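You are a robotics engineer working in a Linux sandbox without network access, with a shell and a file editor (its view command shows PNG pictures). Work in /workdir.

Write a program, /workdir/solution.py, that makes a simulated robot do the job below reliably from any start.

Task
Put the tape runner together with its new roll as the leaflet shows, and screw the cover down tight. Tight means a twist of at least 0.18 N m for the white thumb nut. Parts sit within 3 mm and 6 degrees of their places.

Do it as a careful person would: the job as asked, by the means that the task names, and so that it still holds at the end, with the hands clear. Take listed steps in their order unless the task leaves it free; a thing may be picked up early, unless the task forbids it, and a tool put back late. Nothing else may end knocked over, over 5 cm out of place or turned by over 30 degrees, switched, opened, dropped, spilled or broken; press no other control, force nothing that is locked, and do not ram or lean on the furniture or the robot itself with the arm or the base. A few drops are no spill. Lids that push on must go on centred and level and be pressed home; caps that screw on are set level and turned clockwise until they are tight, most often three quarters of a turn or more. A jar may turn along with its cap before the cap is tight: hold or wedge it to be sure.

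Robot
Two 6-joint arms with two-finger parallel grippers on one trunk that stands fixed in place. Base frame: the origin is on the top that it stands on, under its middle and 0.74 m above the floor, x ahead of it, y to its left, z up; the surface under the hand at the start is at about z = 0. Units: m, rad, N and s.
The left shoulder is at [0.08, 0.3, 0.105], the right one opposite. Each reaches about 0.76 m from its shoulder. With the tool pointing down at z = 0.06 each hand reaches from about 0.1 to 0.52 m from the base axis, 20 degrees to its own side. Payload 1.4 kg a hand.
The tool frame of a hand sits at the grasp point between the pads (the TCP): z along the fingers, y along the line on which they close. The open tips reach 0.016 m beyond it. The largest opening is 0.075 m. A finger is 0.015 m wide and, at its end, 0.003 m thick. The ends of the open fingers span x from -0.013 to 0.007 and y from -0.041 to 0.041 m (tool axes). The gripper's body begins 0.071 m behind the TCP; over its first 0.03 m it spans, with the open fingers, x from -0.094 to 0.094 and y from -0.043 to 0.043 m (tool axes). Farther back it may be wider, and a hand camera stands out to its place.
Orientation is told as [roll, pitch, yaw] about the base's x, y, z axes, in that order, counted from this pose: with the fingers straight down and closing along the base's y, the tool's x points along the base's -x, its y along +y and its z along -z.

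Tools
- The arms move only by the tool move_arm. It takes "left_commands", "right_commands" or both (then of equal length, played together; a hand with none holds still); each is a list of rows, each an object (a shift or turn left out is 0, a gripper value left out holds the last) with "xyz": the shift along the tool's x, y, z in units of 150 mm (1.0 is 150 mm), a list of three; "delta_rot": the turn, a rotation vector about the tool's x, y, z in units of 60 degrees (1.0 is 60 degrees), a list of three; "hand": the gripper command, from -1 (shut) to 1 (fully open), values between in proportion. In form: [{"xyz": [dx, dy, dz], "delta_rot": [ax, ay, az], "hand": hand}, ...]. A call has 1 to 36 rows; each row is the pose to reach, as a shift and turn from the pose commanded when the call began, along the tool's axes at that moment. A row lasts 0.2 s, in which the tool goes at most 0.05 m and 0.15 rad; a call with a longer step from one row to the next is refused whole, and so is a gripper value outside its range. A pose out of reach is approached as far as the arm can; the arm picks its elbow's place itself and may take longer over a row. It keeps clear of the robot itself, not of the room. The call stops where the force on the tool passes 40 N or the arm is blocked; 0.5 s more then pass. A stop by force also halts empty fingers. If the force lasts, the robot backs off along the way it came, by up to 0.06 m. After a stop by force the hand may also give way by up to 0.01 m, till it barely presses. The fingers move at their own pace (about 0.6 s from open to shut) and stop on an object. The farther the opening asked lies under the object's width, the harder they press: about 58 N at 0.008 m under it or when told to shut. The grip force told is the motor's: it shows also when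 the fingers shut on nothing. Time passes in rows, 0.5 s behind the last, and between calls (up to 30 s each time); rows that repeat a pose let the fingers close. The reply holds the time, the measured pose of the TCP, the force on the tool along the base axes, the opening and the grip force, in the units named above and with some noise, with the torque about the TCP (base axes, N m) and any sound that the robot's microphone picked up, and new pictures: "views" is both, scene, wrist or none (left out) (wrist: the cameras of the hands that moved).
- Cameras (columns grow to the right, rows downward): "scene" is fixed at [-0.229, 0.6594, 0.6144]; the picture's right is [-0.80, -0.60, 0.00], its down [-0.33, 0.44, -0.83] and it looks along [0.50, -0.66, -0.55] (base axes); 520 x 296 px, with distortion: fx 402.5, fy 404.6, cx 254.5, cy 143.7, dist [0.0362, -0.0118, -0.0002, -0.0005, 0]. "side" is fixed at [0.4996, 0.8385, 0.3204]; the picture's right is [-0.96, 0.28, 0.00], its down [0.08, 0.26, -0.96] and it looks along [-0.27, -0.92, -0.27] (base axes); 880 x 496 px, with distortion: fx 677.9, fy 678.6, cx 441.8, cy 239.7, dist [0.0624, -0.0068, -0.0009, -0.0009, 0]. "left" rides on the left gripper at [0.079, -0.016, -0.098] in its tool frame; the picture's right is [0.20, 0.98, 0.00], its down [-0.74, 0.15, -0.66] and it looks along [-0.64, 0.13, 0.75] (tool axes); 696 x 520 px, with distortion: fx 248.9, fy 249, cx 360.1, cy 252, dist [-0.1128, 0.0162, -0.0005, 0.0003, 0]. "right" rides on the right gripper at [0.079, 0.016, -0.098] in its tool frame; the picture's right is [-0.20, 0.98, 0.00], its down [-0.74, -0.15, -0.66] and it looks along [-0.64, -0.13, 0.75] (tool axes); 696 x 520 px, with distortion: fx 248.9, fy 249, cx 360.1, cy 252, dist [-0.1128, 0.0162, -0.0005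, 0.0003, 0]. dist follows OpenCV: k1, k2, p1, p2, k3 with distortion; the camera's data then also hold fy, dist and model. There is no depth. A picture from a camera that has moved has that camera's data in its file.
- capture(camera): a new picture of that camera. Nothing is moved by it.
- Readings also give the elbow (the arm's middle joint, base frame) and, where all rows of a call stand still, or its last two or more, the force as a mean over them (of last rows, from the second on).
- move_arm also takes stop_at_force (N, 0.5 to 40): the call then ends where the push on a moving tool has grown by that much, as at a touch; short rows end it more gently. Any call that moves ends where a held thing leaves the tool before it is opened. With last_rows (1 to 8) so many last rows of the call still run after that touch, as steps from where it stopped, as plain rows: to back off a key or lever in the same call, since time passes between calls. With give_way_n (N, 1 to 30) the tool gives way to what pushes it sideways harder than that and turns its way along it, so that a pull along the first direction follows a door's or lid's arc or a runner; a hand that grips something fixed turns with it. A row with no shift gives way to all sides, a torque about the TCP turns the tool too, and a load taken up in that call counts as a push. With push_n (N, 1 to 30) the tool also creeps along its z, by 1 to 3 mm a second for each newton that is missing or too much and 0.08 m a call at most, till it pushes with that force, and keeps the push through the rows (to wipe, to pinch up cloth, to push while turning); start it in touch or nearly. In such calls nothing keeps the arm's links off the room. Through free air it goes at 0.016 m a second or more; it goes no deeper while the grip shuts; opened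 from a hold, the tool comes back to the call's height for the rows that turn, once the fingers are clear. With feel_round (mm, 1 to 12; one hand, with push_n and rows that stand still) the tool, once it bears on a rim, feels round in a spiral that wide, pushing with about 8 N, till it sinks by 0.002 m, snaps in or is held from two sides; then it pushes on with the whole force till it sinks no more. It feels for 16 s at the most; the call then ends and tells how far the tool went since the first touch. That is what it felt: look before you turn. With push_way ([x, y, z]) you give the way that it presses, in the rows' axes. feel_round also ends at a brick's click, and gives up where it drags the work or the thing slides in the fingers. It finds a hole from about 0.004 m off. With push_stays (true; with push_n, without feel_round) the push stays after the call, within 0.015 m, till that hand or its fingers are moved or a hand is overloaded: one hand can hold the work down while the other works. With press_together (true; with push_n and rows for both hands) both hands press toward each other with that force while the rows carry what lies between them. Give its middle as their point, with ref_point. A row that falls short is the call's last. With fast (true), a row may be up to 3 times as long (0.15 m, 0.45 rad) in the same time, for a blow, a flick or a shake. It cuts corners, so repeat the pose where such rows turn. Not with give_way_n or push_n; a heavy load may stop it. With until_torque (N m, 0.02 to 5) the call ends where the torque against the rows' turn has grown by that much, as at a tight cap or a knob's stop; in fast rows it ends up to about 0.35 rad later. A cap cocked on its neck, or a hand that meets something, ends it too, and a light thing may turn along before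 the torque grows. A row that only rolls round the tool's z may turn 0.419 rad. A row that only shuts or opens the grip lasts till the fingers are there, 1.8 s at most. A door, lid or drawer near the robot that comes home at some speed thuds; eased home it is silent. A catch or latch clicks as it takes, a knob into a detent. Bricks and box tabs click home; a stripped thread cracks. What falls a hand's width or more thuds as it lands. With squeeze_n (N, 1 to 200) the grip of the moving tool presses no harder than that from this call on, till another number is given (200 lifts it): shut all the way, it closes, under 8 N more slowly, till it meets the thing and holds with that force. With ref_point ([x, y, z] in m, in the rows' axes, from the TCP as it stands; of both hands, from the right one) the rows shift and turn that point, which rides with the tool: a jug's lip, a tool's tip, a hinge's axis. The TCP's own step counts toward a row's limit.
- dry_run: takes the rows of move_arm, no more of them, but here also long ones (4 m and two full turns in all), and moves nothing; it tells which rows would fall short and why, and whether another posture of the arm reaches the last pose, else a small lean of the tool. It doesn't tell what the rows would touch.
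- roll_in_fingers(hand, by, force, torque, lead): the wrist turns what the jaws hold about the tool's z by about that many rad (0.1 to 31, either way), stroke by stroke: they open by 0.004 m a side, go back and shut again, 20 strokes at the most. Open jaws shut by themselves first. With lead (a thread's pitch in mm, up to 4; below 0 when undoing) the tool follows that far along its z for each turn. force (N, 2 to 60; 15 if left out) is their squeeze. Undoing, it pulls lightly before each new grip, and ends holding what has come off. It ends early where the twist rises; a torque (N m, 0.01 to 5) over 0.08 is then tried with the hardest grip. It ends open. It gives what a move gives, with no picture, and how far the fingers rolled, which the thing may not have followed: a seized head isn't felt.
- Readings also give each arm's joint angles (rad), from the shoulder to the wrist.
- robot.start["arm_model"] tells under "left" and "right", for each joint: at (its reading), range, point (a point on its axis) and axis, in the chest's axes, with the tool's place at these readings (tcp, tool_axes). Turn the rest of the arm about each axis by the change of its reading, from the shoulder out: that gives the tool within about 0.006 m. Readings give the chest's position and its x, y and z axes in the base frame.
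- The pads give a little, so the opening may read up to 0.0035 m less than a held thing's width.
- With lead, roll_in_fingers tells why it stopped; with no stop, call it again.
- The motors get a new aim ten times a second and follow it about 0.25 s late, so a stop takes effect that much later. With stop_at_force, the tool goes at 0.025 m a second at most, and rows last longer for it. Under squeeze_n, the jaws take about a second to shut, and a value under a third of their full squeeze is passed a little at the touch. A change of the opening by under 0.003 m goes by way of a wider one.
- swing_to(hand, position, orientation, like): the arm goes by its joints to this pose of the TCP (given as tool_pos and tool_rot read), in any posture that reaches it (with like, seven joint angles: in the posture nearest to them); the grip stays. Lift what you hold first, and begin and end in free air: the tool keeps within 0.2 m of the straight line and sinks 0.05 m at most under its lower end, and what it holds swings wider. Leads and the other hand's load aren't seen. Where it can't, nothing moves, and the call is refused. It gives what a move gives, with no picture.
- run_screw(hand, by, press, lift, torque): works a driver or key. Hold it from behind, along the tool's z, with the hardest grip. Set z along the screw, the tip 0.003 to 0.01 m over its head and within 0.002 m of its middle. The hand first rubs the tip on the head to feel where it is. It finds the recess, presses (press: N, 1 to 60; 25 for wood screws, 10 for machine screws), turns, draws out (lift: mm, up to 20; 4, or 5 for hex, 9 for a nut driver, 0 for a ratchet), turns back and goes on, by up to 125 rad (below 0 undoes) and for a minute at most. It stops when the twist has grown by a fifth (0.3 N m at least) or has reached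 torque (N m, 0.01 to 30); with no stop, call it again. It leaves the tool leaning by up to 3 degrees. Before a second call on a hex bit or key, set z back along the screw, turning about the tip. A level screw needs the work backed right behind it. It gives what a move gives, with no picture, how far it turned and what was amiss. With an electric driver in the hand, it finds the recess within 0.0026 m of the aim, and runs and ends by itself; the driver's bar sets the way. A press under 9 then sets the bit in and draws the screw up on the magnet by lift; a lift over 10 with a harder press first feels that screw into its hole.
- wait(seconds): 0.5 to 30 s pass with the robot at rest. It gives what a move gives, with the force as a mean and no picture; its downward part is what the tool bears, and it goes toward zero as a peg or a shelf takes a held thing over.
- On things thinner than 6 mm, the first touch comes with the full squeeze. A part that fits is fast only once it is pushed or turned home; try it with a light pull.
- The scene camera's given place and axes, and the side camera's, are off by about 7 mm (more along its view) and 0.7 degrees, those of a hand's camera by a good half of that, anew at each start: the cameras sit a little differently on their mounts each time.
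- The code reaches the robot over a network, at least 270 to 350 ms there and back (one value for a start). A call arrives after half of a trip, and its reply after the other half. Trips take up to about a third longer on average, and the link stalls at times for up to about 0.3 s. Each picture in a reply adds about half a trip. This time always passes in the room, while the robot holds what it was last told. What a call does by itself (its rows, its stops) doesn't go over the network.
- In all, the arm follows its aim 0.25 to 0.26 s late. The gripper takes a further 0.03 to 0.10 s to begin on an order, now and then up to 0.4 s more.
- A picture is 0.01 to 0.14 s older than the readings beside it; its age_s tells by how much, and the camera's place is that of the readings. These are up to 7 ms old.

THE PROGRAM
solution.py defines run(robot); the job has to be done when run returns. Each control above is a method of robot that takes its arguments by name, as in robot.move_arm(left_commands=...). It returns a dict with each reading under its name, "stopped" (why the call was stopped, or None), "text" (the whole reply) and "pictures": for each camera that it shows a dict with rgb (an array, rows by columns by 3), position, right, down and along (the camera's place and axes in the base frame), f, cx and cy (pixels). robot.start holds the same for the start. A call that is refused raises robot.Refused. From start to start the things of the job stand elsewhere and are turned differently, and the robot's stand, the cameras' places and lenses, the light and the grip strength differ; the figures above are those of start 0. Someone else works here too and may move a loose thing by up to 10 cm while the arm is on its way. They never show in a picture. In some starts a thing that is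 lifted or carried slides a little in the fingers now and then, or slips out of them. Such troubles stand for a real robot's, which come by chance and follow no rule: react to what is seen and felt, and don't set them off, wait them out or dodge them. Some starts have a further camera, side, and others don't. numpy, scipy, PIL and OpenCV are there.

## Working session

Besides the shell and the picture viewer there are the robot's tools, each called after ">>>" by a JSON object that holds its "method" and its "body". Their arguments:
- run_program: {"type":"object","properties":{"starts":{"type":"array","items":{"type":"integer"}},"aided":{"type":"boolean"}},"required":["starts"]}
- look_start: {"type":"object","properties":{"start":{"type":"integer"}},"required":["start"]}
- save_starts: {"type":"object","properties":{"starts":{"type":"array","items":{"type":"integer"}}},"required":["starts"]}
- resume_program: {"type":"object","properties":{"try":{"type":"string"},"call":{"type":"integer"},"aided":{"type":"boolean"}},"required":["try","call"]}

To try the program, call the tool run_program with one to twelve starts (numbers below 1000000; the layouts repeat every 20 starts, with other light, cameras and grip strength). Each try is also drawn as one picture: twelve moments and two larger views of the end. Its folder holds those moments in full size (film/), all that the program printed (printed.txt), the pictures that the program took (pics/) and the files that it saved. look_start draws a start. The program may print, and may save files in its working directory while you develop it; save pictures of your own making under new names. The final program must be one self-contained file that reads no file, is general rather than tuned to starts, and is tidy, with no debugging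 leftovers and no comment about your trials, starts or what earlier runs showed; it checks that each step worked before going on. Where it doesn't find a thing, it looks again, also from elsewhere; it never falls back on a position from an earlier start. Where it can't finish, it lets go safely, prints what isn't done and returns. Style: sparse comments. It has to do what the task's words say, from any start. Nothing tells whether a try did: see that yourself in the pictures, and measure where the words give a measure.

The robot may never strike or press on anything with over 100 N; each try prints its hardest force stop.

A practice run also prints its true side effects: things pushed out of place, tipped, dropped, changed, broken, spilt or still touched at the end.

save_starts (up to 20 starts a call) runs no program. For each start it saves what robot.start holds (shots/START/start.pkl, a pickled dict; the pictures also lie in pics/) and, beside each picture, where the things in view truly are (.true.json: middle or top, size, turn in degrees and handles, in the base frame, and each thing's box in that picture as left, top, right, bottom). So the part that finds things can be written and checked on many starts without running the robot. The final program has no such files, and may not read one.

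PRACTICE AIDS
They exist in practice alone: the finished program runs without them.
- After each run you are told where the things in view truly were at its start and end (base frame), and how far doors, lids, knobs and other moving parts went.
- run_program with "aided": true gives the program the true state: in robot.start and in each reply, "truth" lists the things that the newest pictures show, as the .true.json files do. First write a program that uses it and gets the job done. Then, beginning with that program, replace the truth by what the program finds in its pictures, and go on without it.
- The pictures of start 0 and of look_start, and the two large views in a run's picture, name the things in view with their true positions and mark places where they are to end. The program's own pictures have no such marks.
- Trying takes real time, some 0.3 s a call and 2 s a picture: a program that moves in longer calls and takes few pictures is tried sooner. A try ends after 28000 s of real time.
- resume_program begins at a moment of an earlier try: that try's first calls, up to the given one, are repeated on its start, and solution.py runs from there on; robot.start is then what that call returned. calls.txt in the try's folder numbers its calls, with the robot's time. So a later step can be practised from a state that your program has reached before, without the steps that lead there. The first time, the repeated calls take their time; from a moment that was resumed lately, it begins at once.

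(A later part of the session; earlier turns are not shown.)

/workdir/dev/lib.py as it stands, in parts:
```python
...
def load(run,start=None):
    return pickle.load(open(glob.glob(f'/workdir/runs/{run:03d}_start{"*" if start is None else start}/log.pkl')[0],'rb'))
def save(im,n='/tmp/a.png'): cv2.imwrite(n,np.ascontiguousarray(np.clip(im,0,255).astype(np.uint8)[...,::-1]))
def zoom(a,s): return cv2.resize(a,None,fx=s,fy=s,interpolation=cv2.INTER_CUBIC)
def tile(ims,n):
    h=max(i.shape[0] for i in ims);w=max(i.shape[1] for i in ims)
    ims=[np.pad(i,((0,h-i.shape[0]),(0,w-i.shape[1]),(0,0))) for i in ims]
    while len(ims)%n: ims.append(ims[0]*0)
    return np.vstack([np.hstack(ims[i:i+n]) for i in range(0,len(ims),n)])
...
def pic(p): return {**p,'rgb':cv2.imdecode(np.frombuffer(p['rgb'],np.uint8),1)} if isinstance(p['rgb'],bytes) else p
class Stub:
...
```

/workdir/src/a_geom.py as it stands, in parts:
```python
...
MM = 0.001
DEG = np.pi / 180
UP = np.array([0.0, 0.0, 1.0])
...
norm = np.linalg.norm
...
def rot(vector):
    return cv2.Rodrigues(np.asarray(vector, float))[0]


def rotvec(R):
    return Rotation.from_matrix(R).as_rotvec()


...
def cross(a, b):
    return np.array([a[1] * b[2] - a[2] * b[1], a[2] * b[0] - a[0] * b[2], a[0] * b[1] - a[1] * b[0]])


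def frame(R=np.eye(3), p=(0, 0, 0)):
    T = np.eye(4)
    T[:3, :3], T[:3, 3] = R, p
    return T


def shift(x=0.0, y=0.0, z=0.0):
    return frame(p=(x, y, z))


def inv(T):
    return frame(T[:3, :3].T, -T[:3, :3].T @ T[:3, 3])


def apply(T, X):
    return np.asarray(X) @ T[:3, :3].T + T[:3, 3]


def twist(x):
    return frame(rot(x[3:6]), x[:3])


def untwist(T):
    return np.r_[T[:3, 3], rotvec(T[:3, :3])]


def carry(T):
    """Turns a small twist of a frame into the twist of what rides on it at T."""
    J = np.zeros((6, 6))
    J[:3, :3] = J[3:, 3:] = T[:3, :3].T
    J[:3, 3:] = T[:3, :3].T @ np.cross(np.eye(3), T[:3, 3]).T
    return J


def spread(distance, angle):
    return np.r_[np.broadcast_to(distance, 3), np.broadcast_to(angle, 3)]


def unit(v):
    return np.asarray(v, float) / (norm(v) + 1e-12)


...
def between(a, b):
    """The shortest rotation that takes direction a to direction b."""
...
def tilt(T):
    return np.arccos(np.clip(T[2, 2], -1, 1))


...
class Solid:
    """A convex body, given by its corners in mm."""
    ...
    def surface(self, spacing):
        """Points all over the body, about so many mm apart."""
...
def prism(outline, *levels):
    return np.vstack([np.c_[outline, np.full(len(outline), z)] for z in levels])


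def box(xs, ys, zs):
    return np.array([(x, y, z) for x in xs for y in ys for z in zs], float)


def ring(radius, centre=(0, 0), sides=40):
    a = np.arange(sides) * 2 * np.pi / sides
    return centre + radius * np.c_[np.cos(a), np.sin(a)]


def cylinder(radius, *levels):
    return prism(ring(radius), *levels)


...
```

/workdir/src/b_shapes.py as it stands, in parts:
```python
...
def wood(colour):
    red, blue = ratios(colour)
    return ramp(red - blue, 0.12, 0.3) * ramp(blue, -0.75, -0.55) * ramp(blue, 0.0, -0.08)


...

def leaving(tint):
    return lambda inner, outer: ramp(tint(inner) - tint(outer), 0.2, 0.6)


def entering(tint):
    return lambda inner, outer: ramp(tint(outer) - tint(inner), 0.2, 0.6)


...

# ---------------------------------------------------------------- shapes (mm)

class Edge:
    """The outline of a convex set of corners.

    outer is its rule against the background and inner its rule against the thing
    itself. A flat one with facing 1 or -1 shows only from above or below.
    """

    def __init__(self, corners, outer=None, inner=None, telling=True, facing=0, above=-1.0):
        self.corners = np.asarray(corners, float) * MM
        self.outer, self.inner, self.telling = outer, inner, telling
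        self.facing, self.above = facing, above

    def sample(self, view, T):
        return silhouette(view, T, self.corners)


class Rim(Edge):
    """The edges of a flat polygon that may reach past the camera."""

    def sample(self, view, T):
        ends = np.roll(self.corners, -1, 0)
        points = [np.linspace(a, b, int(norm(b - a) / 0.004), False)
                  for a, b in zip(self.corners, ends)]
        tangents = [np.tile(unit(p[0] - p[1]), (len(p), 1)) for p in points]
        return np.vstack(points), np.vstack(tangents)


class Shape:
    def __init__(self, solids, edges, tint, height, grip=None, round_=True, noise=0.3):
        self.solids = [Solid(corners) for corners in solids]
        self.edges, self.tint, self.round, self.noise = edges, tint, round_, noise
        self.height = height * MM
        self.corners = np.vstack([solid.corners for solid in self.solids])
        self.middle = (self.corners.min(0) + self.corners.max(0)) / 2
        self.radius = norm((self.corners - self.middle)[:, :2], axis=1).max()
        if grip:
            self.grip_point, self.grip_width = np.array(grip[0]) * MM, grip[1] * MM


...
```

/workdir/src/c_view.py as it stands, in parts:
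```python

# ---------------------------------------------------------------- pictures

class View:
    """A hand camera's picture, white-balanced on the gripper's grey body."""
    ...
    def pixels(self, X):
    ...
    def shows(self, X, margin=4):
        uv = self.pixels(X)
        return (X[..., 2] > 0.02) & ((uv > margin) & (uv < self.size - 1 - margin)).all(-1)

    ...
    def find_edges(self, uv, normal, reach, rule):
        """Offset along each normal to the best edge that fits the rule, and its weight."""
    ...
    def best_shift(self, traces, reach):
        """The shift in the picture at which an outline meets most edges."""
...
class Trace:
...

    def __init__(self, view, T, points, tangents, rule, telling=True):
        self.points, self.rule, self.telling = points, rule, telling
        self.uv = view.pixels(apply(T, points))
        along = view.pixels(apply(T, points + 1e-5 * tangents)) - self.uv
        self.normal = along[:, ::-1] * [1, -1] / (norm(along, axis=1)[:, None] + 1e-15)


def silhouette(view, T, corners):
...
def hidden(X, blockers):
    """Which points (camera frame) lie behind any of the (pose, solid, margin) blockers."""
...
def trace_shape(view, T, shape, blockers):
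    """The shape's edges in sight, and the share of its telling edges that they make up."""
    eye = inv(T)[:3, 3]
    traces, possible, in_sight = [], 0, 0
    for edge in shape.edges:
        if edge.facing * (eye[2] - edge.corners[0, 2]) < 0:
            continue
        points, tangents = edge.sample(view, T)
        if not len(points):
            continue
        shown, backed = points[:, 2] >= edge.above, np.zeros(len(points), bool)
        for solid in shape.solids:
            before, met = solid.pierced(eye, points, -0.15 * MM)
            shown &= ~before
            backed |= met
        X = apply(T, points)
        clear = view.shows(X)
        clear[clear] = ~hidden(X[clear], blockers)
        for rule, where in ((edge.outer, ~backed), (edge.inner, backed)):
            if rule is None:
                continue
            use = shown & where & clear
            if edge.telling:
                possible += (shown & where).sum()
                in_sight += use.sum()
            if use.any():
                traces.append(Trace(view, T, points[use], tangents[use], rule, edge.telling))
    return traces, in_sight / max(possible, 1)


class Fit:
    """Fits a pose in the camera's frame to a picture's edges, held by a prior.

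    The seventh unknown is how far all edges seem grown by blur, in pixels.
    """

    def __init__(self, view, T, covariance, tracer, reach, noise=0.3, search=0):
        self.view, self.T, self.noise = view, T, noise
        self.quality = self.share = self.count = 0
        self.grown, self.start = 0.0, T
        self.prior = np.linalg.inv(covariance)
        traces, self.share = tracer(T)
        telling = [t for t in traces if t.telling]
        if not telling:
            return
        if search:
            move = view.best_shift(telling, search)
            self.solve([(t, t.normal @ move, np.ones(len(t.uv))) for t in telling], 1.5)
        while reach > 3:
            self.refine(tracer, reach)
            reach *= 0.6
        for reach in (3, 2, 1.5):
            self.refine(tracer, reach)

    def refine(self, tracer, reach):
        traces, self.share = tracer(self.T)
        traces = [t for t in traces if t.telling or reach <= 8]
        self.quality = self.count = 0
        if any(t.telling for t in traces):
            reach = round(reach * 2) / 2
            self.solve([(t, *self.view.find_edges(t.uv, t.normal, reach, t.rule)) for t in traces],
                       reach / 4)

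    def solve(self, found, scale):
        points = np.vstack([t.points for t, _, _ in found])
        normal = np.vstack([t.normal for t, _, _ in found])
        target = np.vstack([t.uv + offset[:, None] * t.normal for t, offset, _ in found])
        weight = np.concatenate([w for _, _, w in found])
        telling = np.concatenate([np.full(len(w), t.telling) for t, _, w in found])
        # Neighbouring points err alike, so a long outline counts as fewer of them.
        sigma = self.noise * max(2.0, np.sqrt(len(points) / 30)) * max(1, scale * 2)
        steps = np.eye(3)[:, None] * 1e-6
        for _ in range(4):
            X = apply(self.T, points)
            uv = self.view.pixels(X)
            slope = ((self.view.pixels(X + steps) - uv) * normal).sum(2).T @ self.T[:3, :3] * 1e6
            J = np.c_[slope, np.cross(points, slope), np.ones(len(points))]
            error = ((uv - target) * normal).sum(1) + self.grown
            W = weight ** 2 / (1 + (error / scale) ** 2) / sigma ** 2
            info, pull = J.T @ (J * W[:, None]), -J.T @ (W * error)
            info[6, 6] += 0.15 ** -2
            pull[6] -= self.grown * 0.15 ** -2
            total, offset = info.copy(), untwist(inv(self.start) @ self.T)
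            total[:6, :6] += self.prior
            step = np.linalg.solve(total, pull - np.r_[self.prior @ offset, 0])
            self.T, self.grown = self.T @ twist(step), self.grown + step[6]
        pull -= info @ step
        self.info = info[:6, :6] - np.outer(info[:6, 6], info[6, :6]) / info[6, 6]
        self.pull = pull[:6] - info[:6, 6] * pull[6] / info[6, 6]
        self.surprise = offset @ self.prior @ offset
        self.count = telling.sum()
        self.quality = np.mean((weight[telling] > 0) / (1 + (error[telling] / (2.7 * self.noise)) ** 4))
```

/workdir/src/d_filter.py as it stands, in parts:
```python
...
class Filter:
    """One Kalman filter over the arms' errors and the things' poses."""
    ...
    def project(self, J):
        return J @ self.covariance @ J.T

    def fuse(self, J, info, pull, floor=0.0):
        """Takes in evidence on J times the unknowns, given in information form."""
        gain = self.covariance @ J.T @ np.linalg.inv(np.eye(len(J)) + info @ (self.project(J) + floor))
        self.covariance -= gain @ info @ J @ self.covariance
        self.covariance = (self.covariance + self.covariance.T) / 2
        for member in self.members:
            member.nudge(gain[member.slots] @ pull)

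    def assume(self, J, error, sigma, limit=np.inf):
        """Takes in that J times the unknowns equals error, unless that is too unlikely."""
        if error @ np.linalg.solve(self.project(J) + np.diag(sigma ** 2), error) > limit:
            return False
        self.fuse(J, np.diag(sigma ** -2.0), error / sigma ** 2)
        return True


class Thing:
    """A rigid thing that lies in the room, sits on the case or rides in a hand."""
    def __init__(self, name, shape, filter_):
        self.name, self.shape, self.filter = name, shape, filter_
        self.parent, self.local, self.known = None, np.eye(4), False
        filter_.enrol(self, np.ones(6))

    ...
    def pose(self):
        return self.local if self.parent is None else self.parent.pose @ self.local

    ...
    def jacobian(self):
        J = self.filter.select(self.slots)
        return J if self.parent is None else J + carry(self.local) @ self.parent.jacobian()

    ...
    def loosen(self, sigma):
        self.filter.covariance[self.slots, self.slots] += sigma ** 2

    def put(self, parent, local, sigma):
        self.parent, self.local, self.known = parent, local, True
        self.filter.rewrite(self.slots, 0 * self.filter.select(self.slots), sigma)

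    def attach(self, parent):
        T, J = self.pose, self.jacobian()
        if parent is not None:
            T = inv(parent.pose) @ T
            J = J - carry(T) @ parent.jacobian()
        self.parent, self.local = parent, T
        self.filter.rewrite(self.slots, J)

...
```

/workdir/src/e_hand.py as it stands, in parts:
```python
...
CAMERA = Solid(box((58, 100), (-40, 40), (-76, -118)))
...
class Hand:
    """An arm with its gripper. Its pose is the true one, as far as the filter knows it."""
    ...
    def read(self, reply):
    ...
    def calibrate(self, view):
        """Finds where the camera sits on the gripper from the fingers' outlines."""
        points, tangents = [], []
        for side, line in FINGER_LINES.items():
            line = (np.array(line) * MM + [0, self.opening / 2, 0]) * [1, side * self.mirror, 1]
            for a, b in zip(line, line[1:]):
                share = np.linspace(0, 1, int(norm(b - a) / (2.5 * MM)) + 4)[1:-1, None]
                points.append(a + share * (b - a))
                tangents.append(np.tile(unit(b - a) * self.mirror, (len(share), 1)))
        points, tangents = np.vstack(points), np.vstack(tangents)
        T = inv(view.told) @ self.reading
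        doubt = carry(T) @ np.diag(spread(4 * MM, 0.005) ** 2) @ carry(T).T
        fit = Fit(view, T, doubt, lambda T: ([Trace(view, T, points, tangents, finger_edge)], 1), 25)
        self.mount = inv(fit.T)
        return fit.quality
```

View /tmp/a.png

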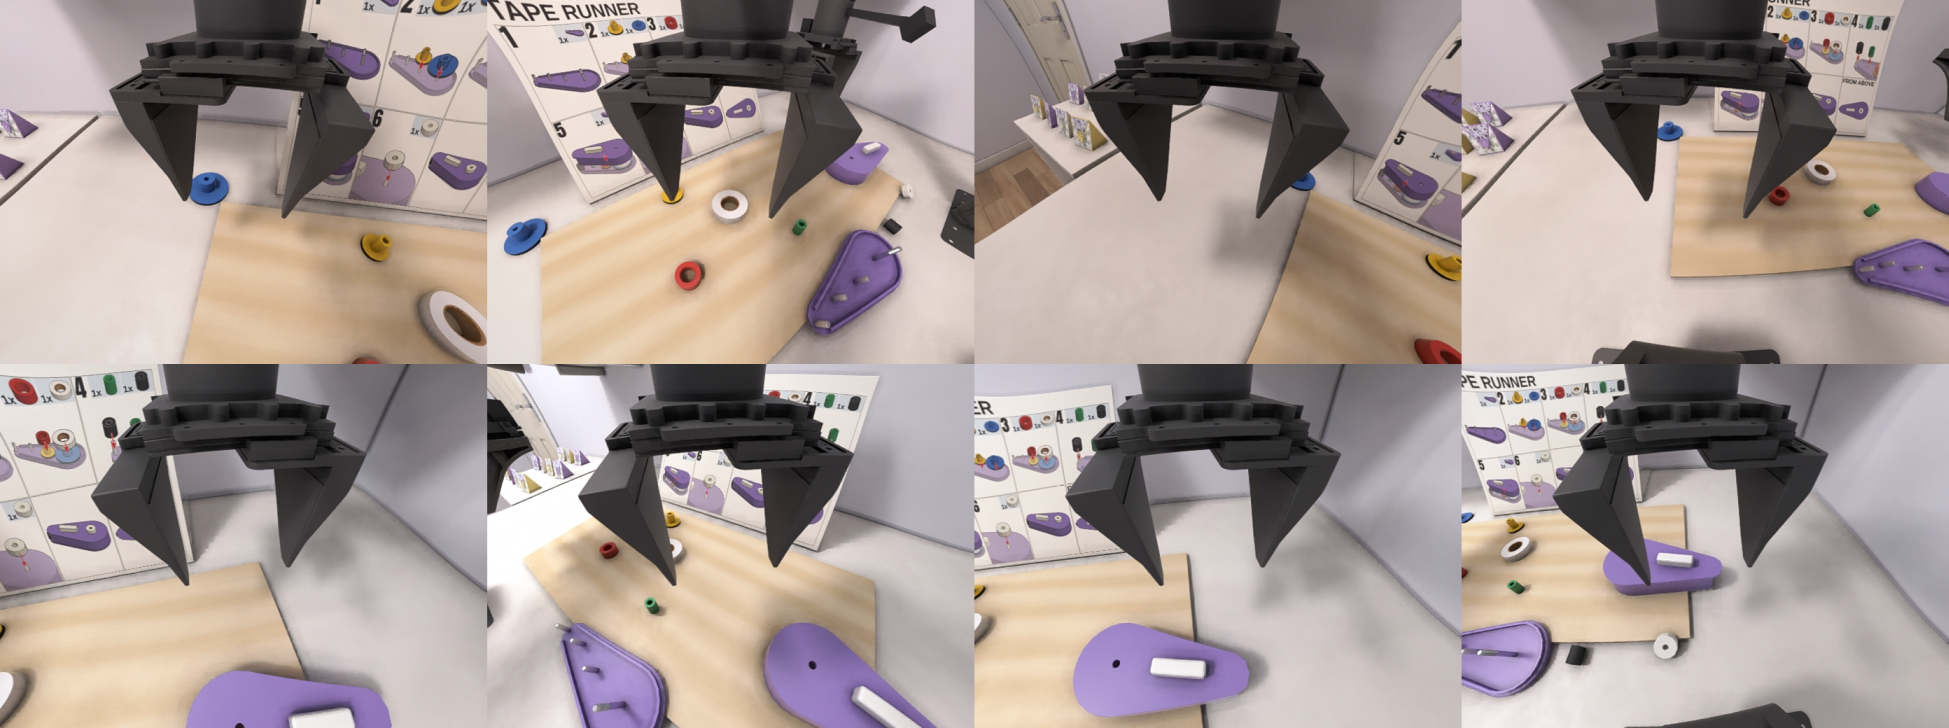

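```bash
cd /workdir; python - <<'E'
s=open('src/c_view.py').read()
i=s.index('class Fit:')
s=s[:i]+'''class Fit:
    """Fits a pose in the camera's frame to a picture's edges, held by a prior.

    The seventh unknown is how far all edges seem grown by blur, in pixels.
    """

    def __init__(self, view, T, covariance, tracer, noise=0.3):
        self.view, self.T, self.start, self.noise = view, T, T, noise
        self.quality = self.score = self.count = self.surprise = self.grown = 0.0
        self.prior = np.linalg.inv(covariance)
        traces, self.share = tracer(T)
        traces = [t for t in traces if t.telling]
        if sum(len(t.uv) for t in traces) < 12:
            return
        uv, J = self.slopes(*(np.vstack([getattr(t, k) for t in traces]) for k in ("points", "normal")))
        reach = min(3 * np.sqrt(np.percentile((J @ covariance * J).sum(1), 90)), 30)
        size = np.ptp(uv, axis=0).max()
        if reach > size / 6:
            move = view.best_shift(traces, reach)
            self.solve([(t, t.normal @ move, np.ones(len(t.uv))) for t in traces], 1.5)
            reach = size / 6
        while reach > 3.5:
            self.refine(tracer, reach)
            reach *= 0.6
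        for reach in (3, 2, 1.5):
            self.refine(tracer, reach)

    def slopes(self, points, normal):
        X = apply(self.T, points)
        uv = self.view.pixels(X)
        slope = ((self.view.pixels(X + np.eye(3)[:, None] * 1e-6) - uv) * normal).sum(2).T * 1e6
        slope = slope @ self.T[:3, :3]
        return uv, np.c_[slope, np.cross(points, slope)]

    def refine(self, tracer, reach):
        traces, self.share = tracer(self.T)
        traces = [t for t in traces if t.telling or reach <= 6]
        self.quality = self.score = self.count = 0
        if any(t.telling for t in traces):
            reach = round(reach * 2) / 2
            self.solve([(t, *self.view.find_edges(t.uv, t.normal, reach, t.rule)) for t in traces],
                       reach / 4)

    def solve(self, found, scale):
        points = np.vstack([t.points for t, _, _ in found])
        normal = np.vstack([t.normal for t, _, _ in found])
        target = np.vstack([t.uv + offset[:, None] * t.normal for t, offset, _ in found])
        weight = np.concatenate([w for _, _, w in found])
        telling = np.concatenate([np.full(len(w), t.telling) for t, _, w in found])
        # Neighbouring points err alike, so a long outline counts as fewer of them.
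        sigma = self.noise * max(2.0, np.sqrt(len(points) / 30)) * max(1, scale * 2)
        for _ in range(3):
            uv, J = self.slopes(points, normal)
            J = np.c_[J, np.ones(len(J))]
            error = ((uv - target) * normal).sum(1) + self.grown
            W = weight ** 2 / (1 + (error / scale) ** 2) / sigma ** 2
            info, pull = J.T @ (J * W[:, None]), -J.T @ (W * error)
            info[6, 6] += 0.15 ** -2
            pull[6] -= self.grown * 0.15 ** -2
            total, offset = info.copy(), untwist(inv(self.start) @ self.T)
            total[:6, :6] += self.prior
            step = np.linalg.solve(total, pull - np.r_[self.prior @ offset, 0])
            self.T, self.grown = self.T @ twist(step), self.grown + step[6]
        self.info = info[:6, :6] - np.outer(info[:6, 6], info[6, :6]) / info[6, 6]
        self.pull = pull[:6] - info[:6, 6] * pull[6] / info[6, 6] + self.info @ offset
        self.surprise = offset @ self.prior @ offset
        self.count = (telling > 0).sum()
        met = (weight > 0) / (1 + (error / (2.7 * self.noise)) ** 4)
        self.quality = min((met[telling == k].sum() + 2) / ((telling == k).sum() + 2) for k in (1, 2))
        self.score = np.mean(np.sqrt(weight) / (1 + (error / (1.5 * self.noise)) ** 2))
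'''
s=s.replace("rule, telling=True):","rule, telling=1):")
s=s.replace('''            if edge.telling:
''','''            if edge.telling == 1:
''')
open('src/c_view.py','w').write(s)

s=open('src/e_hand.py').read()
s=s.replace("finger_edge)], 1), 25)","finger_edge)], 1))")
open('src/e_hand.py','w').write(s)

s=open('src/b_shapes.py').read()
i=s.index('# ---------------------------------------------------------------- shapes')
s=s[:i]+'''# ---------------------------------------------------------------- shapes (mm)

class Edge:
    """The outline of a convex set of corners.

    outer is its rule against the background and inner its rule against the thing
    itself. Edges of telling 1 or 2 have to be found, those of 0 only help.
    A flat one with facing 1 or -1 shows only from above or below.
    """

    def __init__(self, corners, outer=None, inner=None, telling=1, facing=0, above=-1000):
        self.corners = np.asarray(corners, float) * MM
        self.outer, self.inner, self.telling = outer, inner, telling
        self.facing, self.above = facing, above * MM

    def sample(self, view, T):
        return silhouette(view, T, self.corners)


class Rim(Edge):
    """The edges of a flat polygon that may reach past the camera."""

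    def sample(self, view, T):
        ends = np.roll(self.corners, -1, 0)
        points = [np.linspace(a, b, int(norm(b - a) / 0.004), False)
                  for a, b in zip(self.corners, ends)]
        tangents = [np.tile(unit(p[0] - p[1]), (len(p), 1)) for p in points]
        return np.vstack(points), np.vstack(tangents)


class Shape:
    """A thing's build, z up from its foot. Its mark is an outline, its height and its tint."""

    def __init__(self, solids, edges, mark, grip=(0, 0, 0), width=0, noise=0.3, reversible=False):
        self.solids = [Solid(corners) for corners in solids]
        self.edges, self.noise, self.reversible = edges, noise, reversible
        self.mark, self.mark_height, self.tint = np.array(mark[0]) * MM, mark[1] * MM, mark[2]
        self.grip, self.width = np.array(grip) * MM, width * MM
        self.corners = np.vstack([solid.corners for solid in self.solids])
        self.middle = (self.corners.min(0) + self.corners.max(0)) / 2
        self.radius = norm((self.corners - self.middle)[:, :2], axis=1).max()
        self.height = self.corners[:, 2].max()
        self.round = np.ptp(norm(self.mark, axis=1)) < MM
        self.cloud = np.vstack([solid.surface(max(4, self.radius / MM / 12)) for solid in self.solids])


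def wheel(radius, hub, tint, disc=4, height=25, bore=4.2):
    plate, boss, rule = cylinder(radius, 0, disc), cylinder(hub, disc, height), leaving(tint)
    return Shape([plate, boss],
                 [Edge(cylinder(radius, disc), rule, rule, facing=1),
                  Edge(boss, rule),
                  Edge(cylinder(radius, 0), dark_edge, telling=0),
                  Edge(boss, inner=any_edge, telling=0, above=disc + 3),
                  Edge(cylinder(hub, height), inner=any_edge, telling=0, facing=1)],
                 (ring(radius), disc + 3, tint), (0, 0, 17), 2 * hub)


def tube(radius, height, tint, rule, grip):
    body = cylinder(radius, 0, height)
    ends = [Edge(cylinder(radius, level), inner=any_edge, telling=0, facing=facing)
            for level, facing in ((height, 1), (0, -1))]
    return Shape([body], [Edge(body, rule)] + ends, (ring(radius + 2), height / 2, tint),
                 (0, 0, grip), 2 * radius, reversible=True)


def tape_roll(radius=27, core=14.2, height=15):
    body = cylinder(radius, 0, height)
    edges = [Edge(body, white_edge)]
    for level, facing in ((height, 1), (0, -1)):
        edges += [Edge(cylinder(core, level), inner=leaving(brown), telling=2, facing=facing),
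                  Edge(cylinder(radius, level), inner=any_edge, telling=0, facing=facing)]
    return Shape([body], edges, (ring(core), height, brown), (0, 0, 10), 2 * radius, reversible=True)


def thumb_nut(radius=13.7, collar=7.7, step=4, bore=3.4, height=14):
    head, foot = cylinder(radius, step, height), cylinder(collar, 0, step)
    return Shape([head, foot],
                 [Edge(head, white_edge),
                  Edge(cylinder(bore, height), inner=darker, telling=2, facing=1),
                  Edge(cylinder(bore, 0), inner=darker, telling=2, facing=-1),
                  Edge(cylinder(radius, height), inner=any_edge, telling=0, facing=1),
                  Edge(foot, white_edge, any_edge, telling=0)],
                 (ring(radius), 11, whiteness), (0, 0, 10.5), 2 * radius)


def teardrop(radius, *nose):
    a = np.radians(np.linspace(77, 283, 15))
    half = np.array(nose, float)
    return np.vstack([radius * np.c_[np.cos(a), np.sin(a)], half * [1, -1], half[::-1]])


PINS = {"post": (0, 0, 48.5), "drive": (50.5, 0, 26.4),
        "guide": (90.1, -5.05, 26.4), "nose": (125.1, 0, 26.4)}
PLATE = 3.9
OUTLINE = teardrop(43.9, (119.4, 17.4), (128, 11), (130.8, 0))


def runner_case():
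    plate, rim = prism(OUTLINE, 0, PLATE), prism(teardrop(40.7, (118, 14.4)), PLATE, 9)
    pins = [np.vstack([prism(ring(3, (x, y), 16), PLATE, top - 1.25), prism(ring(1.75, (x, y), 16), top)])
            for x, y, top in PINS.values()]
    return Shape([plate, rim] + pins,
                 [Edge(plate, leaving(purple)), Edge(rim, leaving(purple))]
                 + [Edge(pin, steel_edge, steel_edge, telling=2, above=12) for pin in pins],
                 (OUTLINE, 6, purple), (50.5, 0, 19), 6)


def runner_cover(top=32, front=119.9, side=17.3, bar0=40.5, bar1=89.8, bar=6.6, bar_top=44, hole=3.7):
    walls = prism(teardrop(43.9, (front, side)), 0, top)
    lid = prism(OUTLINE, top - 3, top)
    handle = box((bar0, bar1), (-bar, bar), (top, bar_top))
    return Shape([walls, lid, handle],
                 [Edge(walls, leaving(purple)), Edge(lid, leaving(purple)),
                  Edge(handle, white_edge, entering(purple), telling=2),
                  Edge(cylinder(hole, top), inner=darker, telling=0, facing=1)],
                 (OUTLINE, 22, purple), ((bar0 + bar1) / 2, 0, top + 9), 2 * bar)


def project_board():
    outline = [(145, 300), (-145, 300), (-145, -300), (145, -300)]
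    return Shape([prism(outline, 0, 8)], [Rim(prism(outline, level), leaving(wood)) for level in (0, 8)],
                 (outline, 8, wood), noise=0.6)
'''
s=s.replace('''def leaving(tint):''','''def whiteness(colour):
    return 2 * np.log(colour.min(-1) + 8)


def leaving(tint):''')
open('src/b_shapes.py','w').write(s)
E
cat > src/f_world.py <<'E'


# ---------------------------------------------------------------- the scene

BOARD = 8 * MM
CELL = 2.5 * MM
GROUND = np.stack(np.meshgrid(np.arange(0.04, 0.68, CELL), np.arange(-0.56, 0.68, CELL), indexing="ij"), -1)
LEAFLET = Solid(prism([(172, -270), (172, 270), (380, -270), (380, 270)], 0).tolist()
                + box((362, 380), (-270, 270), (265,)).tolist())
COLUMNS = [Solid(prism(ring(62, (30, 0), 12), 0, 600))] + [
    Solid(prism(ring(55, (60, y), 12), 0, 150)) for y in (-300, 300)]
FIT_FLOOR = np.diag(spread(0.12 * MM, 0.15 * DEG) ** 2)


def stencil(shape, yaw):
    """Positive inside a shape's mark and negative round it."""
    half = int(norm(shape.mark, axis=1).max() / CELL) + 6
    corners = shape.mark @ rot(UP * yaw)[:2, :2].T / CELL + half
    inside = cv2.fillConvexPoly(np.zeros((2 * half + 1,) * 2, np.float32),
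                                np.round(corners[:, ::-1] * 16).astype(np.int32), 1, shift=4)
    band = cv2.dilate(inside, cv2.getStructuringElement(cv2.MORPH_ELLIPSE, (9, 9))) - inside
    return inside / inside.sum() - band / band.sum()


class Scene:
    """What is known of the hands and the things, kept up from the hands' pictures."""

    def __init__(self, robot):
        self.robot, self.filter = robot, Filter()
        self.hands = [Hand(robot, side, self.filter) for side in ("left", "right")]
        self.board = Thing("board", project_board(), self.filter)
        self.things = [Thing(name, shape, self.filter) for name, shape in (
            ("cover", runner_cover()), ("case", runner_case()),
            ("large wheel", wheel(32, 12, blue)), ("small wheel", wheel(18, 8, yellow)),
            ("tape roll", tape_roll()), ("spool", tube(15, 15, red, leaving(red), 10)),
            ("guide roller", tube(7, 20, green, leaving(green), 14)),
            ("nose roller", tube(9, 20, black, dark_edge, 14)), ("thumb nut", thumb_nut()))]
        self.cover, self.case, self.nut = self.things[0], self.things[1], self.things[-1]

    def fixtures(self):
        return [(self.board.pose, LEAFLET)] + [(np.eye(4), column) for column in COLUMNS]

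    def overhang(self, X):
        """How far points lie outside the board's outline."""
        return (np.abs(apply(inv(self.board.pose), X)[..., :2]) - self.board.shape.mark[0]).max(-1)

    def blockers(self, hand, but=None, camera=None):
        solids = [(T, solid, 1.2 * MM) for T, solid in hand.solids()]
        for other in self.hands:
            if other is not hand:
                solids += [(T, solid, 8 * MM) for T, solid in other.solids() + [(other.pose, CAMERA)]]
        for thing in self.things:
            if thing.known and thing is not but:
                inside = thing is self.case and but is not self.board
                solids += [(T, solid, 0.7 * MM) for T, solid in thing.solids()[2 * inside:]]
        if self.board.known and but is not self.board:
            solids += [(T, solid, 0) for T, solid in self.board.solids()]
        back = inv(hand.pose @ hand.mount)
        return [(back @ T, solid, margin) for T, solid, margin in solids]

    def fit(self, hand, view, thing, T, covariance):
        blockers = self.blockers(hand, thing)
        return Fit(view, inv(hand.pose @ hand.mount) @ T, covariance + FIT_FLOOR,
                   lambda T: trace_shape(view, T, thing.shape, blockers), thing.shape.noise)

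    def relation(self, hand, thing):
        return thing.jacobian() - carry(inv(hand.pose) @ thing.pose) @ hand.jacobian()

    def measure(self, hand, view, thing, slack=None):
        covariance = self.filter.project(self.relation(hand, thing))
        return self.fit(hand, view, thing, thing.pose, covariance + (0 if slack is None else np.diag(slack ** 2)))

    def accept(self, hand, thing, fit):
        self.filter.fuse(self.relation(hand, thing), fit.info, fit.pull, FIT_FLOOR)
        if thing.parent is None and not thing.resting:
            self.rest(thing)

    def rest(self, thing):
        """Takes in that a thing stands or lies flat, where nothing speaks against it."""
        T, J, shape = thing.pose, thing.jacobian(), thing.shape
        R, lying = T[:3, :3], shape.reversible and abs(T[2, 2]) < 0.5
        lean = np.r_[R[:2] @ J[3:]]
        error = rotvec(between(R[:, 2], UP))[:2]
        if lying:
            across = unit(cross(R[:, 2], UP))
            lean, error = (across @ R @ J[3:])[None], np.array([-np.arcsin(R[2, 2])])
        over = self.overhang(apply(T, shape.corners))
        doubt = 2.5 * np.sqrt(np.trace(self.filter.project(lean))) + norm(error)
        if over.min() < 5 * MM and over.max() > -5 * MM and doubt > 0.4 * BOARD / shape.radius:
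            return
        height = (shape.radius if lying else shape.middle[2]) - thing.middle[2]
        rise = (R[2] @ carry(shift(*shape.middle))[:3] @ J)[None]
        floors = [0.0] * int(over.max() > -5 * MM) + [BOARD] * int(over.min() < 5 * MM)
        if len(floors) == 2 and self.filter.project(rise)[0, 0] > (1.5 * MM) ** 2:
            return
        floor = min(floors, key=lambda z: abs(z + height))
        thing.resting = self.filter.assume(np.vstack([lean, rise]), np.r_[error, floor + height],
                                           np.r_[np.full(len(error), 0.15 * DEG), 0.2 * MM], 16)

    def ground_colours(self, hand, view, height):
        """The picture laid out on a level plane, and where it shows that plane."""
        X = np.dstack([GROUND, np.full(GROUND.shape[:2], height)])
        seen = apply(inv(hand.pose @ hand.mount), X)
        shown = view.shows(seen) & (norm(seen, axis=2) < 0.5)
        shown[shown] = ~hidden(seen[shown], self.blockers(hand)[:6])
        if self.board.known:
            local = apply(inv(self.board.pose), X)
            shown &= (local[..., 0] < 0.19) | (np.abs(local[..., 1]) > 0.27)
        return view.colours(view.pixels(seen)), shown

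    def candidates(self, hand, view, thing):
        """Places in a picture that have the thing's colour and size."""
        shape = thing.shape
        colours, shown = self.ground_colours(hand, view, shape.mark_height + BOARD / 2)
        tint = (shape.tint(colours) * shown).astype(np.float32)
        blurred = [cv2.blur(a, (21, 21)) for a in (tint, shown.astype(np.float32))]
        tint = np.where(shown, tint, blurred[0] / (blurred[1] + 1e-6) * (shape.tint is whiteness))
        yaws = np.zeros(1) if shape.round else np.arange(36) * 10 * DEG
        scores = np.array([cv2.filter2D(tint, -1, stencil(shape, yaw)) for yaw in yaws]) * shown
        found = []
        for _ in range(8):
            k, i, j = np.unravel_index(scores.argmax(), scores.shape)
            if scores[k, i, j] < (0.03 if shape.tint is whiteness else 0.12) or len(found) == 3:
                break
            T = frame(rot(UP * yaws[k]), np.r_[GROUND[i, j], BOARD / 2])
            scores[:, norm(GROUND - GROUND[i, j], axis=2) < min(1.5 * shape.radius, 0.05)] = 0
            if not any(other.known and other is not thing and other.parent is None
                       and (shape.round == other.shape.round)
                       and norm((other.middle - apply(T, shape.middle))[:2]) < max(other.shape.radius / 2, 0.025)
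                       for other in self.things):
                found.append(T)
        return found

    def postures(self, hand, view, thing, T, thorough):
        """The best fit of a thing near T: upright, leaning or lying."""
        shape, best = thing.shape, None
        leans = [(0, 0)]
        if shape.round:
            leans += [(90, a) for a in range(0, 180, 30)] * (shape.reversible and shape.radius < 0.02)
            leans += [(40, a) for a in range(0, 360, 60)]
        middle = shift(*shape.middle)
        sigma = spread(6 * MM, [0.15, 0.15, 0.02] if shape.round else [0.06, 0.06, 0.08])
        covariance = carry(inv(middle)) @ np.diag(sigma ** 2) @ carry(inv(middle)).T
        for lean, azimuth in leans:
            guess = T @ middle @ frame(rot(UP * azimuth * DEG) @ rot([lean * DEG, 0, 0])) @ inv(middle)
            fit = self.fit(hand, view, thing, guess, covariance)
            fit.merit = fit.score * fit.quality * (1 - 0.004 * fit.surprise) * (1 - 0.06 * (lean == 40))
            if best is None or fit.merit > best.merit:
                best = fit
            if best.quality < 0.15 or best.quality > 0.85 and not thorough:
                break
        return best

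    def detect(self, hand, view, thing, places=None, thorough=False):
        """Seeks a thing afresh in a picture."""
        places = self.candidates(hand, view, thing) if places is None else places
        fits = [self.postures(hand, view, thing, T, thorough) for T in places]
        fits = [f for f in fits if f.quality > 0.65 and f.share > 0.6 and f.surprise < 30]
        if not fits:
            return False
        best = max(fits, key=lambda fit: fit.merit)
        T = hand.pose @ hand.mount @ best.T
        if thing.shape.reversible and T[2, 2] < 0:
            T = T @ frame(rot([np.pi, 0, 0]), 2 * thing.shape.middle)
        thing.put(None, T, spread(10 * MM, [0.2, 0.2, 0.02] if thing.shape.round else 0.1))
        fit = self.fit(hand, view, thing, T, np.diag(spread(0.3 * MM, 0.01) ** 2))
        if fit.count:
            self.accept(hand, thing, fit)
        return True

    def track(self, hand, view, thing, wanted):
        """Measures a known thing in a picture. Returns whether the picture shows it."""
        fit = self.measure(hand, view, thing)
        if fit.count < 15 or fit.share < (0.03 if thing is self.board else 0.2 if wanted else 0.5):
            return False
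        good = fit.quality > 0.6 and fit.surprise < 25
        if thing is not self.board and not (good and fit.quality > 0.8 and fit.surprise < 12):
            slack = spread(4 * MM, [0.12, 0.12, 0] if thing.shape.round else 0.06)
            loose = self.measure(hand, view, thing, slack)
            if loose.quality > max(0.6, fit.quality + 0.1 * good) and (wanted or loose.share > 0.8):
                thing.loosen(slack)
                fit, good = loose, True
        if good:
            self.accept(hand, thing, fit)
        elif thing is not self.board and thing.parent is None and fit.share > 0.75:
            if wanted or fit.quality < 0.25:
                good = self.detect(hand, view, thing)
                thing.known = good or fit.quality > 0.25
        return good

    def study(self, hand, view, wanted=(), seek=False):
        """Takes in a picture and returns the things that it shows."""
        seen = set()
        self.track(hand, view, self.board, False)
        for thing in sorted(self.things, key=lambda thing: thing in wanted):
            if thing.known:
                shown = self.track(hand, view, thing, thing in wanted)
            else:
                shown = (seek or thing in wanted) and self.detect(hand, view, thing)
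            if shown:
                seen.add(thing)
        return seen

    def picture(self, hand):
        return View(self.robot.capture(camera=hand.side)["pictures"][hand.side])

    def look(self, hand, *wanted):
        """Takes a picture and tells whether it shows all the wanted things."""
        return self.study(hand, self.picture(hand), wanted) >= set(wanted)

    def find_board(self, shots):
        votes = np.zeros(GROUND.shape[:2], np.float32)
        for hand, reply, view in shots:
            hand.read(reply)
            colours, shown = self.ground_colours(hand, view, BOARD)
            votes += (wood(colours) - 0.4) * shown
        size = tuple(int(2 * half / CELL) for half in self.board.shape.mark[0, ::-1])
        scores = cv2.blur(np.clip(votes, -0.4, 0.6), size, borderType=cv2.BORDER_CONSTANT)
        place = GROUND[np.unravel_index(scores.argmax(), scores.shape)]
        self.board.put(None, shift(*place), spread([0.012, 0.012, 1e-5], [1e-5, 1e-5, 2 * DEG]))
        self.board.resting = True
        return scores.max() > 0.15
E
python - <<'E'
s=open('/workdir/src/d_filter.py').read()
s=s.replace('''        self.parent, self.local, self.known = None, np.eye(4), False
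''','''        self.parent, self.local = None, np.eye(4)
        self.known = self.resting = False
''')
s=s.replace('''        self.filter.covariance[self.slots, self.slots] += sigma ** 2
''','''        self.filter.covariance[self.slots, self.slots] += sigma ** 2
        self.resting &= not sigma[2:5].any()
''')
s=s.replace('''        self.parent, self.local, self.known = parent, local, True
''','''        self.parent, self.local, self.known, self.resting = parent, local, True, False
''')
s=s.replace('''        self.parent, self.local = parent, T
''','''        self.parent, self.local, self.resting = parent, T, False
''')
open('/workdir/src/d_filter.py','w').write(s)
E
cat >> dev/lib.py <<'E'
NAMES={'cover':'runner cover','case':'runner case','large wheel':'large','small wheel':'small','tape roll':'new tape','spool':'red','guide roller':'green','nose roller':'black','thumb nut':'nut','board':'board'}
def tru(truth,name):
    t=[x for x in truth if NAMES[name] in x['name']];return t[0] if t else None
def overlay(sc,hand,view,things=None,s=1):
    im=np.clip(zoom(view.image,s),0,255).astype(np.uint8)
    for t in things or [sc.board]+sc.things:
        if not t.known: continue
        for tr in trace_shape(view,inv(hand.pose@hand.mount)@t.pose,t.shape,sc.blockers(hand,t))[0]:
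            off,w=view.find_edges(tr.uv,tr.normal,1.5,tr.rule)
            for u,o,ww in zip(tr.uv,off,w):
                cv2.circle(im,tuple((((u+.5)*s-.5)*16).astype(int)),12,((0,255,0) if tr.telling else (0,255,255)) if ww>0 and abs(o)<.8 else (255,0,0),-1,cv2.LINE_AA,4)
    return np.ascontiguousarray(im[::-1,::-1])
E
cat > dev/t_survey.py <<'E'
from lib import *
import sys,json,time
np.set_printoptions(precision=1,suppress=True,linewidth=200)
def one(s,verbose=False,use=(0,2)):
    l=load(7,s);st=dict(l[0][2]);sc=Scene(Stub(st));shots=[];t0=time.time()
    T=json.load(open(f'/workdir/shots/{s%20}/pics/000_scene.true.json'))['things']
    for k,h in enumerate(sc.hands):
        v=View(pic(st['pictures'][h.side]));h.calibrate(v)
        own=[(h,l[1+6*k+2*i][2],View(pic(l[2+6*k+2*i][2]['pictures'][h.side]))) for i in use]
        shots+=own[:1]+[(h,st,v)]+own[1:]
    ok=sc.find_board(shots);ims=[]
    sc.hands[1].read(st)
    for h,r,v in shots:
        h.read(r);seen=sc.study(h,v,seek=True)
        if verbose: ims.append(overlay(sc,h,v));print([t.name for t in seen])
    d={t.name:t.middle-tru(T,t.name)['centre'] for t in sc.things+[sc.board] if t.known}
    m=np.median(list(d.values()),0);m[2]=0
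    print(s,ok,'%.0fs'%(time.time()-t0),(m*1000)[:2],'|'.join(f"{t.name[:5]} "+(f"{norm(d[t.name][:2]-m[:2])*1000:.0f},{d[t.name][2]*1000:.0f} t{tilt(t.pose)/DEG:.0f}/{tru(T,t.name)['tilt']}{'r'*t.resting}" if t.known else '---') for t in sc.things+[sc.board]))
    if verbose: save(tile(ims,3))
if len(sys.argv)>1: one(int(sys.argv[1]),True)
else:
    for s in (24,29,35,31,34,27,28,21,36,33,20,26): one(s)
E
cd dev; OMP_NUM_THREADS=1 python t_survey.py 35
```

```text
Traceback (most recent call last):
  File "/workdir/dev/t_survey.py", line 20, in <module>
    if len(sys.argv)>1: one(int(sys.argv[1]),True)
                        ~~~^^^^^^^^^^^^^^^^^^^^^^^
  File "/workdir/dev/t_survey.py", line 14, in one
    h.read(r);seen=sc.study(h,v,seek=True)
                   ~~~~~~~~^^^^^^^^^^^^^^^
  File "/workdir/src/f_world.py", line 199, in study
    shown = (seek or thing in wanted) and self.detect(hand, view, thing)
                                          ~~~~~~~~~~~^^^^^^^^^^^^^^^^^^^
  File "/workdir/src/f_world.py", line 157, in detect
    fits = [self.postures(hand, view, thing, T, thorough) for T in places]
            ~~~~~~~~~~~~~^^^^^^^^^^^^^^^^^^^^^^^^^^^^^^^^
  File "/workdir/src/f_world.py", line 139, in postures
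    leans += [(90, a) for a in range(0, 180, 30)] * (shape.reversible and shape.radius < 0.02)
             ~~~~~~~~~~~~~~~~~~~~~~~~~~~~~~~~~~~~~^~~~~~~~~~~~~~~~~~~~~~~~~~~~~~~~~~~~~~~~~~~~
TypeError: can't multiply sequence by non-int of type 'numpy.bool'
```

View /tmp/a.png

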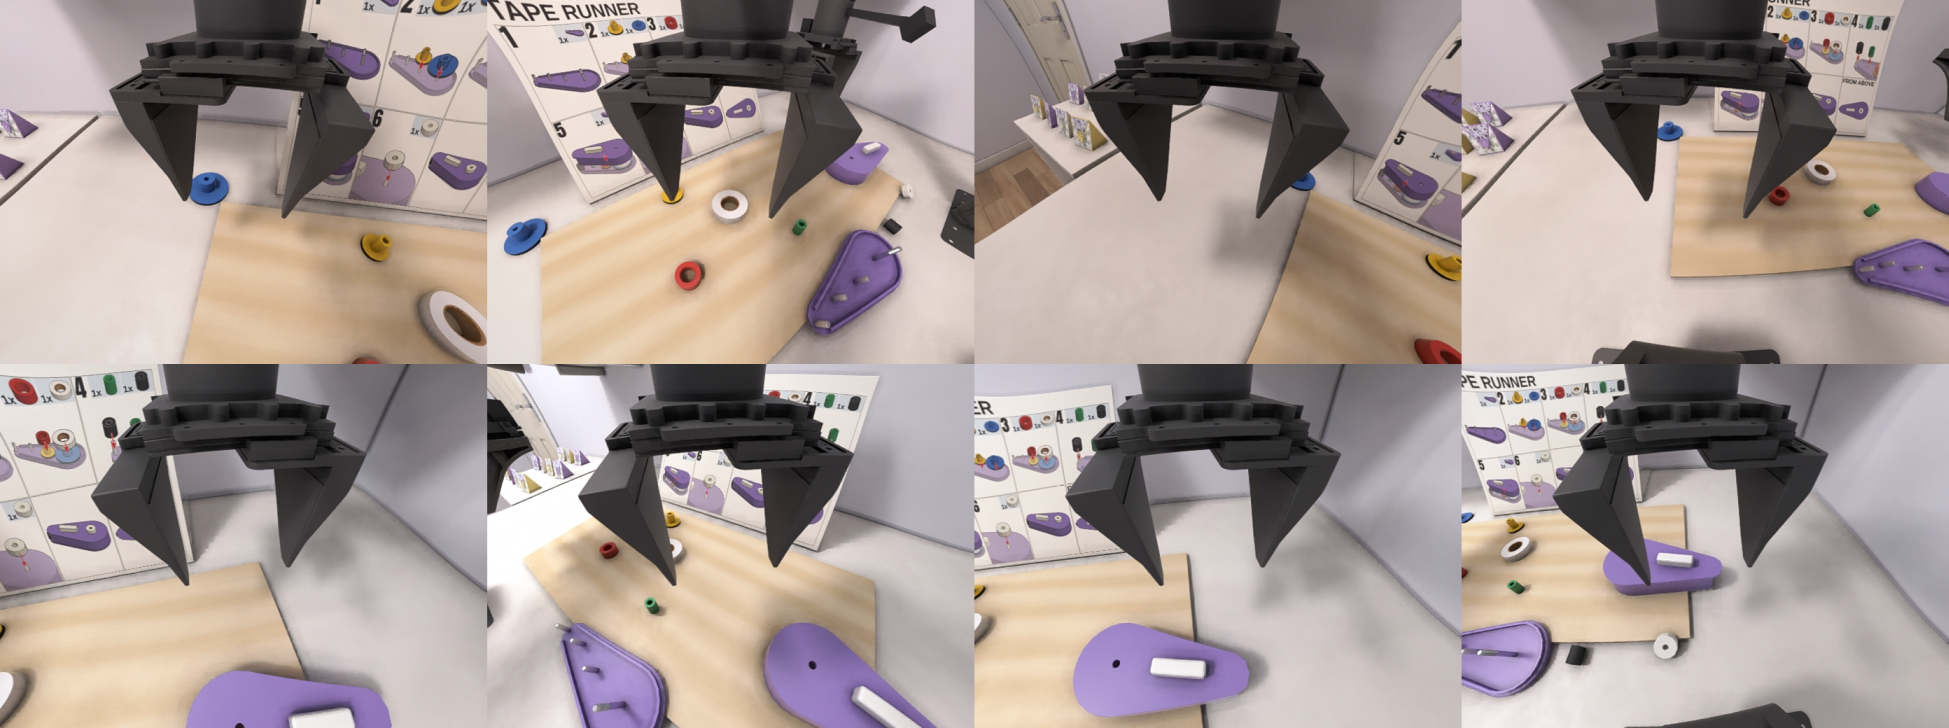

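```bash
cd /workdir; python - <<'E'
s=open('/workdir/src/f_world.py').read()
s=s.replace('''        if shape.round:
            leans += [(90, a) for a in range(0, 180, 30)] * (shape.reversible and shape.radius < 0.02)
''','''        if shape.reversible and shape.radius < 0.02:
            leans += [(90, a) for a in range(0, 180, 30)]
        if shape.round:
''')
open('/workdir/src/f_world.py','w').write(s)
E
cd dev; OMP_NUM_THREADS=1 python t_survey.py 35 && OMP_NUM_THREADS=1 python t_survey.py
```

```text
['spool', 'case', 'nose roller', 'large wheel', 'tape roll', 'guide roller']
['small wheel', 'large wheel', 'tape roll']
['guide roller', 'spool', 'case', 'tape roll']
['small wheel', 'spool', 'case', 'cover', 'guide roller', 'thumb nut']
[]
['small wheel', 'case', 'nose roller', 'tape roll', 'cover', 'guide roller']
35 True 8s [-3.7  0.5] cover 3,-2 t1/0|case 1,0 t8/8|large 3,-1 t0/0r|small 1,-0 t0/0r|tape  0,-1 t0/0r|spool 2,-0 t0/0r|guide 1,0 t0/0r|nose  2,0 t90/90r|thumb 401,-1 t43/38|board 1,-0 t0/0r
24 True 6s [-1.4  0.8] cover 1,-1 t0/0r|case 1,-1 t0/0r|large 3,-0 t0/0r|small 2,-0 t0/0r|tape  ---|spool 4,-1 t0/0r|guide 1,-0 t0/0r|nose  2,-0 t90/90r|thumb 2,1 t49/50|board 0,0 t0/0r
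29 True 7s [ 1.5 -2.6] cover 1,-1 t0/0r|case 1,-2 t2/0|large 1,-0 t0/0r|small 0,-1 t0/0r|tape  ---|spool 0,-1 t0/0r|guide 1,0 t0/0r|nose  0,0 t0/0r|thumb 334,4 t42/38|board 0,-0 t0/0r
35 True 6s [-3.7  0.5] cover 3,-2 t1/0|case 1,0 t8/8|large 3,-1 t0/0r|small 1,-0 t0/0r|tape  0,-1 t0/0r|spool 2,-0 t0/0r|guide 1,0 t0/0r|nose  2,0 t90/90r|thumb 401,-1 t43/38|board 1,-0 t0/0r
31 True 10s [1.4 3. ] cover ---|case 1,1 t1/0|large 2,-0 t0/0r|small ---|tape  1,-0 t0/0r|spool 4,-1 t0/0r|guide 1,-0 t0/0r|nose  4,1 t90/90r|thumb 4,-0 t9/0|board 2,-0 t0/0r
34 True 12s [-6.2 -2.8] cover ---|case 3,-1 t1/0|large 1,-0 t0/0r|small 3,-0 t0/0r|tape  5,-0 t0/0r|spool 2,-1 t0/0r|guide 3,-0 t90/90r|nose  0,-0 t0/0r|thumb 5,-0 t0/0r|board 1,-0 t0/0r
27 True 8s [-8.3  3.5] cover ---|case 2,-1 t0/0r|large 1,0 t8/8|small 1,2 t18/18|tape  1,-1 t0/0r|spool 1,2 t21/22|guide 3,0 t0/0r|nose  534,3 t35/0|thumb 922,2 t29/0|board 2,-0 t0/0r
28 True 9s [ 5.2 -3.2] cover 1,-2 t5/5|case 1,-1 t6/5|large 1,1 t14/14|small 1,-0 t0/0r|tape  0,-1 t0/0r|spool 0,-0 t0/0r|guide 1,-0 t0/0r|nose  1,-0 t0/0r|thumb ---|board 0,-0 t0/0r
21 True 8s [ 4.9 -0.8] cover 2,-1 t0/0r|case 1,-4 t7/9|large 1,-0 t0/0r|small 0,-0 t0/0r|tape  1,-0 t0/0r|spool 0,-1 t0/0r|guide 1,0 t0/0r|nose  0,-0 t0/0r|thumb 392,6 t40/0|board 1,-0 t0/0r
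36 True 8s [-2.2  3.8] cover ---|case 1,-1 t4/4|large 1,0 t11/11|small 7,-1 t0/0r|tape  1,-1 t0/0r|spool 1,-0 t0/0r|guide 1,-1 t0/0r|nose  2,-0 t0/0r|thumb 153,-2 t38/0|board 0,-0 t0/0r
33 True 12s [-4.2 -3.7] cover 6,-1 t0/0r|case 3,-1 t0/0r|large 5,-0 t0/0r|small 6,-0 t0/0r|tape  4,-0 t12/12|spool 7,-1 t0/0r|guide 4,0 t0/0r|nose  3,0 t0/0r|thumb 772,2 t31/0|board 0,0 t0/0r
20 True 7s [-1.   0.2] cover 1,-1 t0/0r|case 0,-1 t0/0r|large 1,-0 t0/0r|small 1,-0 t0/0r|tape  1,-0 t0/0r|spool 0,-1 t0/0r|guide 1,-0 t0/0r|nose  0,-0 t0/0r|thumb 1,-1 t9/0|board 1,0 t0/0r
26 True 7s [ 3. -4.] cover 4,-1 t0/0r|case 1,-1 t4/4|large 1,-0 t0/0r|small 2,-0 t0/0r|tape  2,-0 t0/0r|spool 1,-1 t0/0r|guide 2,0 t0/0r|nose  1,-0 t0/0r|thumb 771,-0 t28/0|board 1,-0 t0/0r
```

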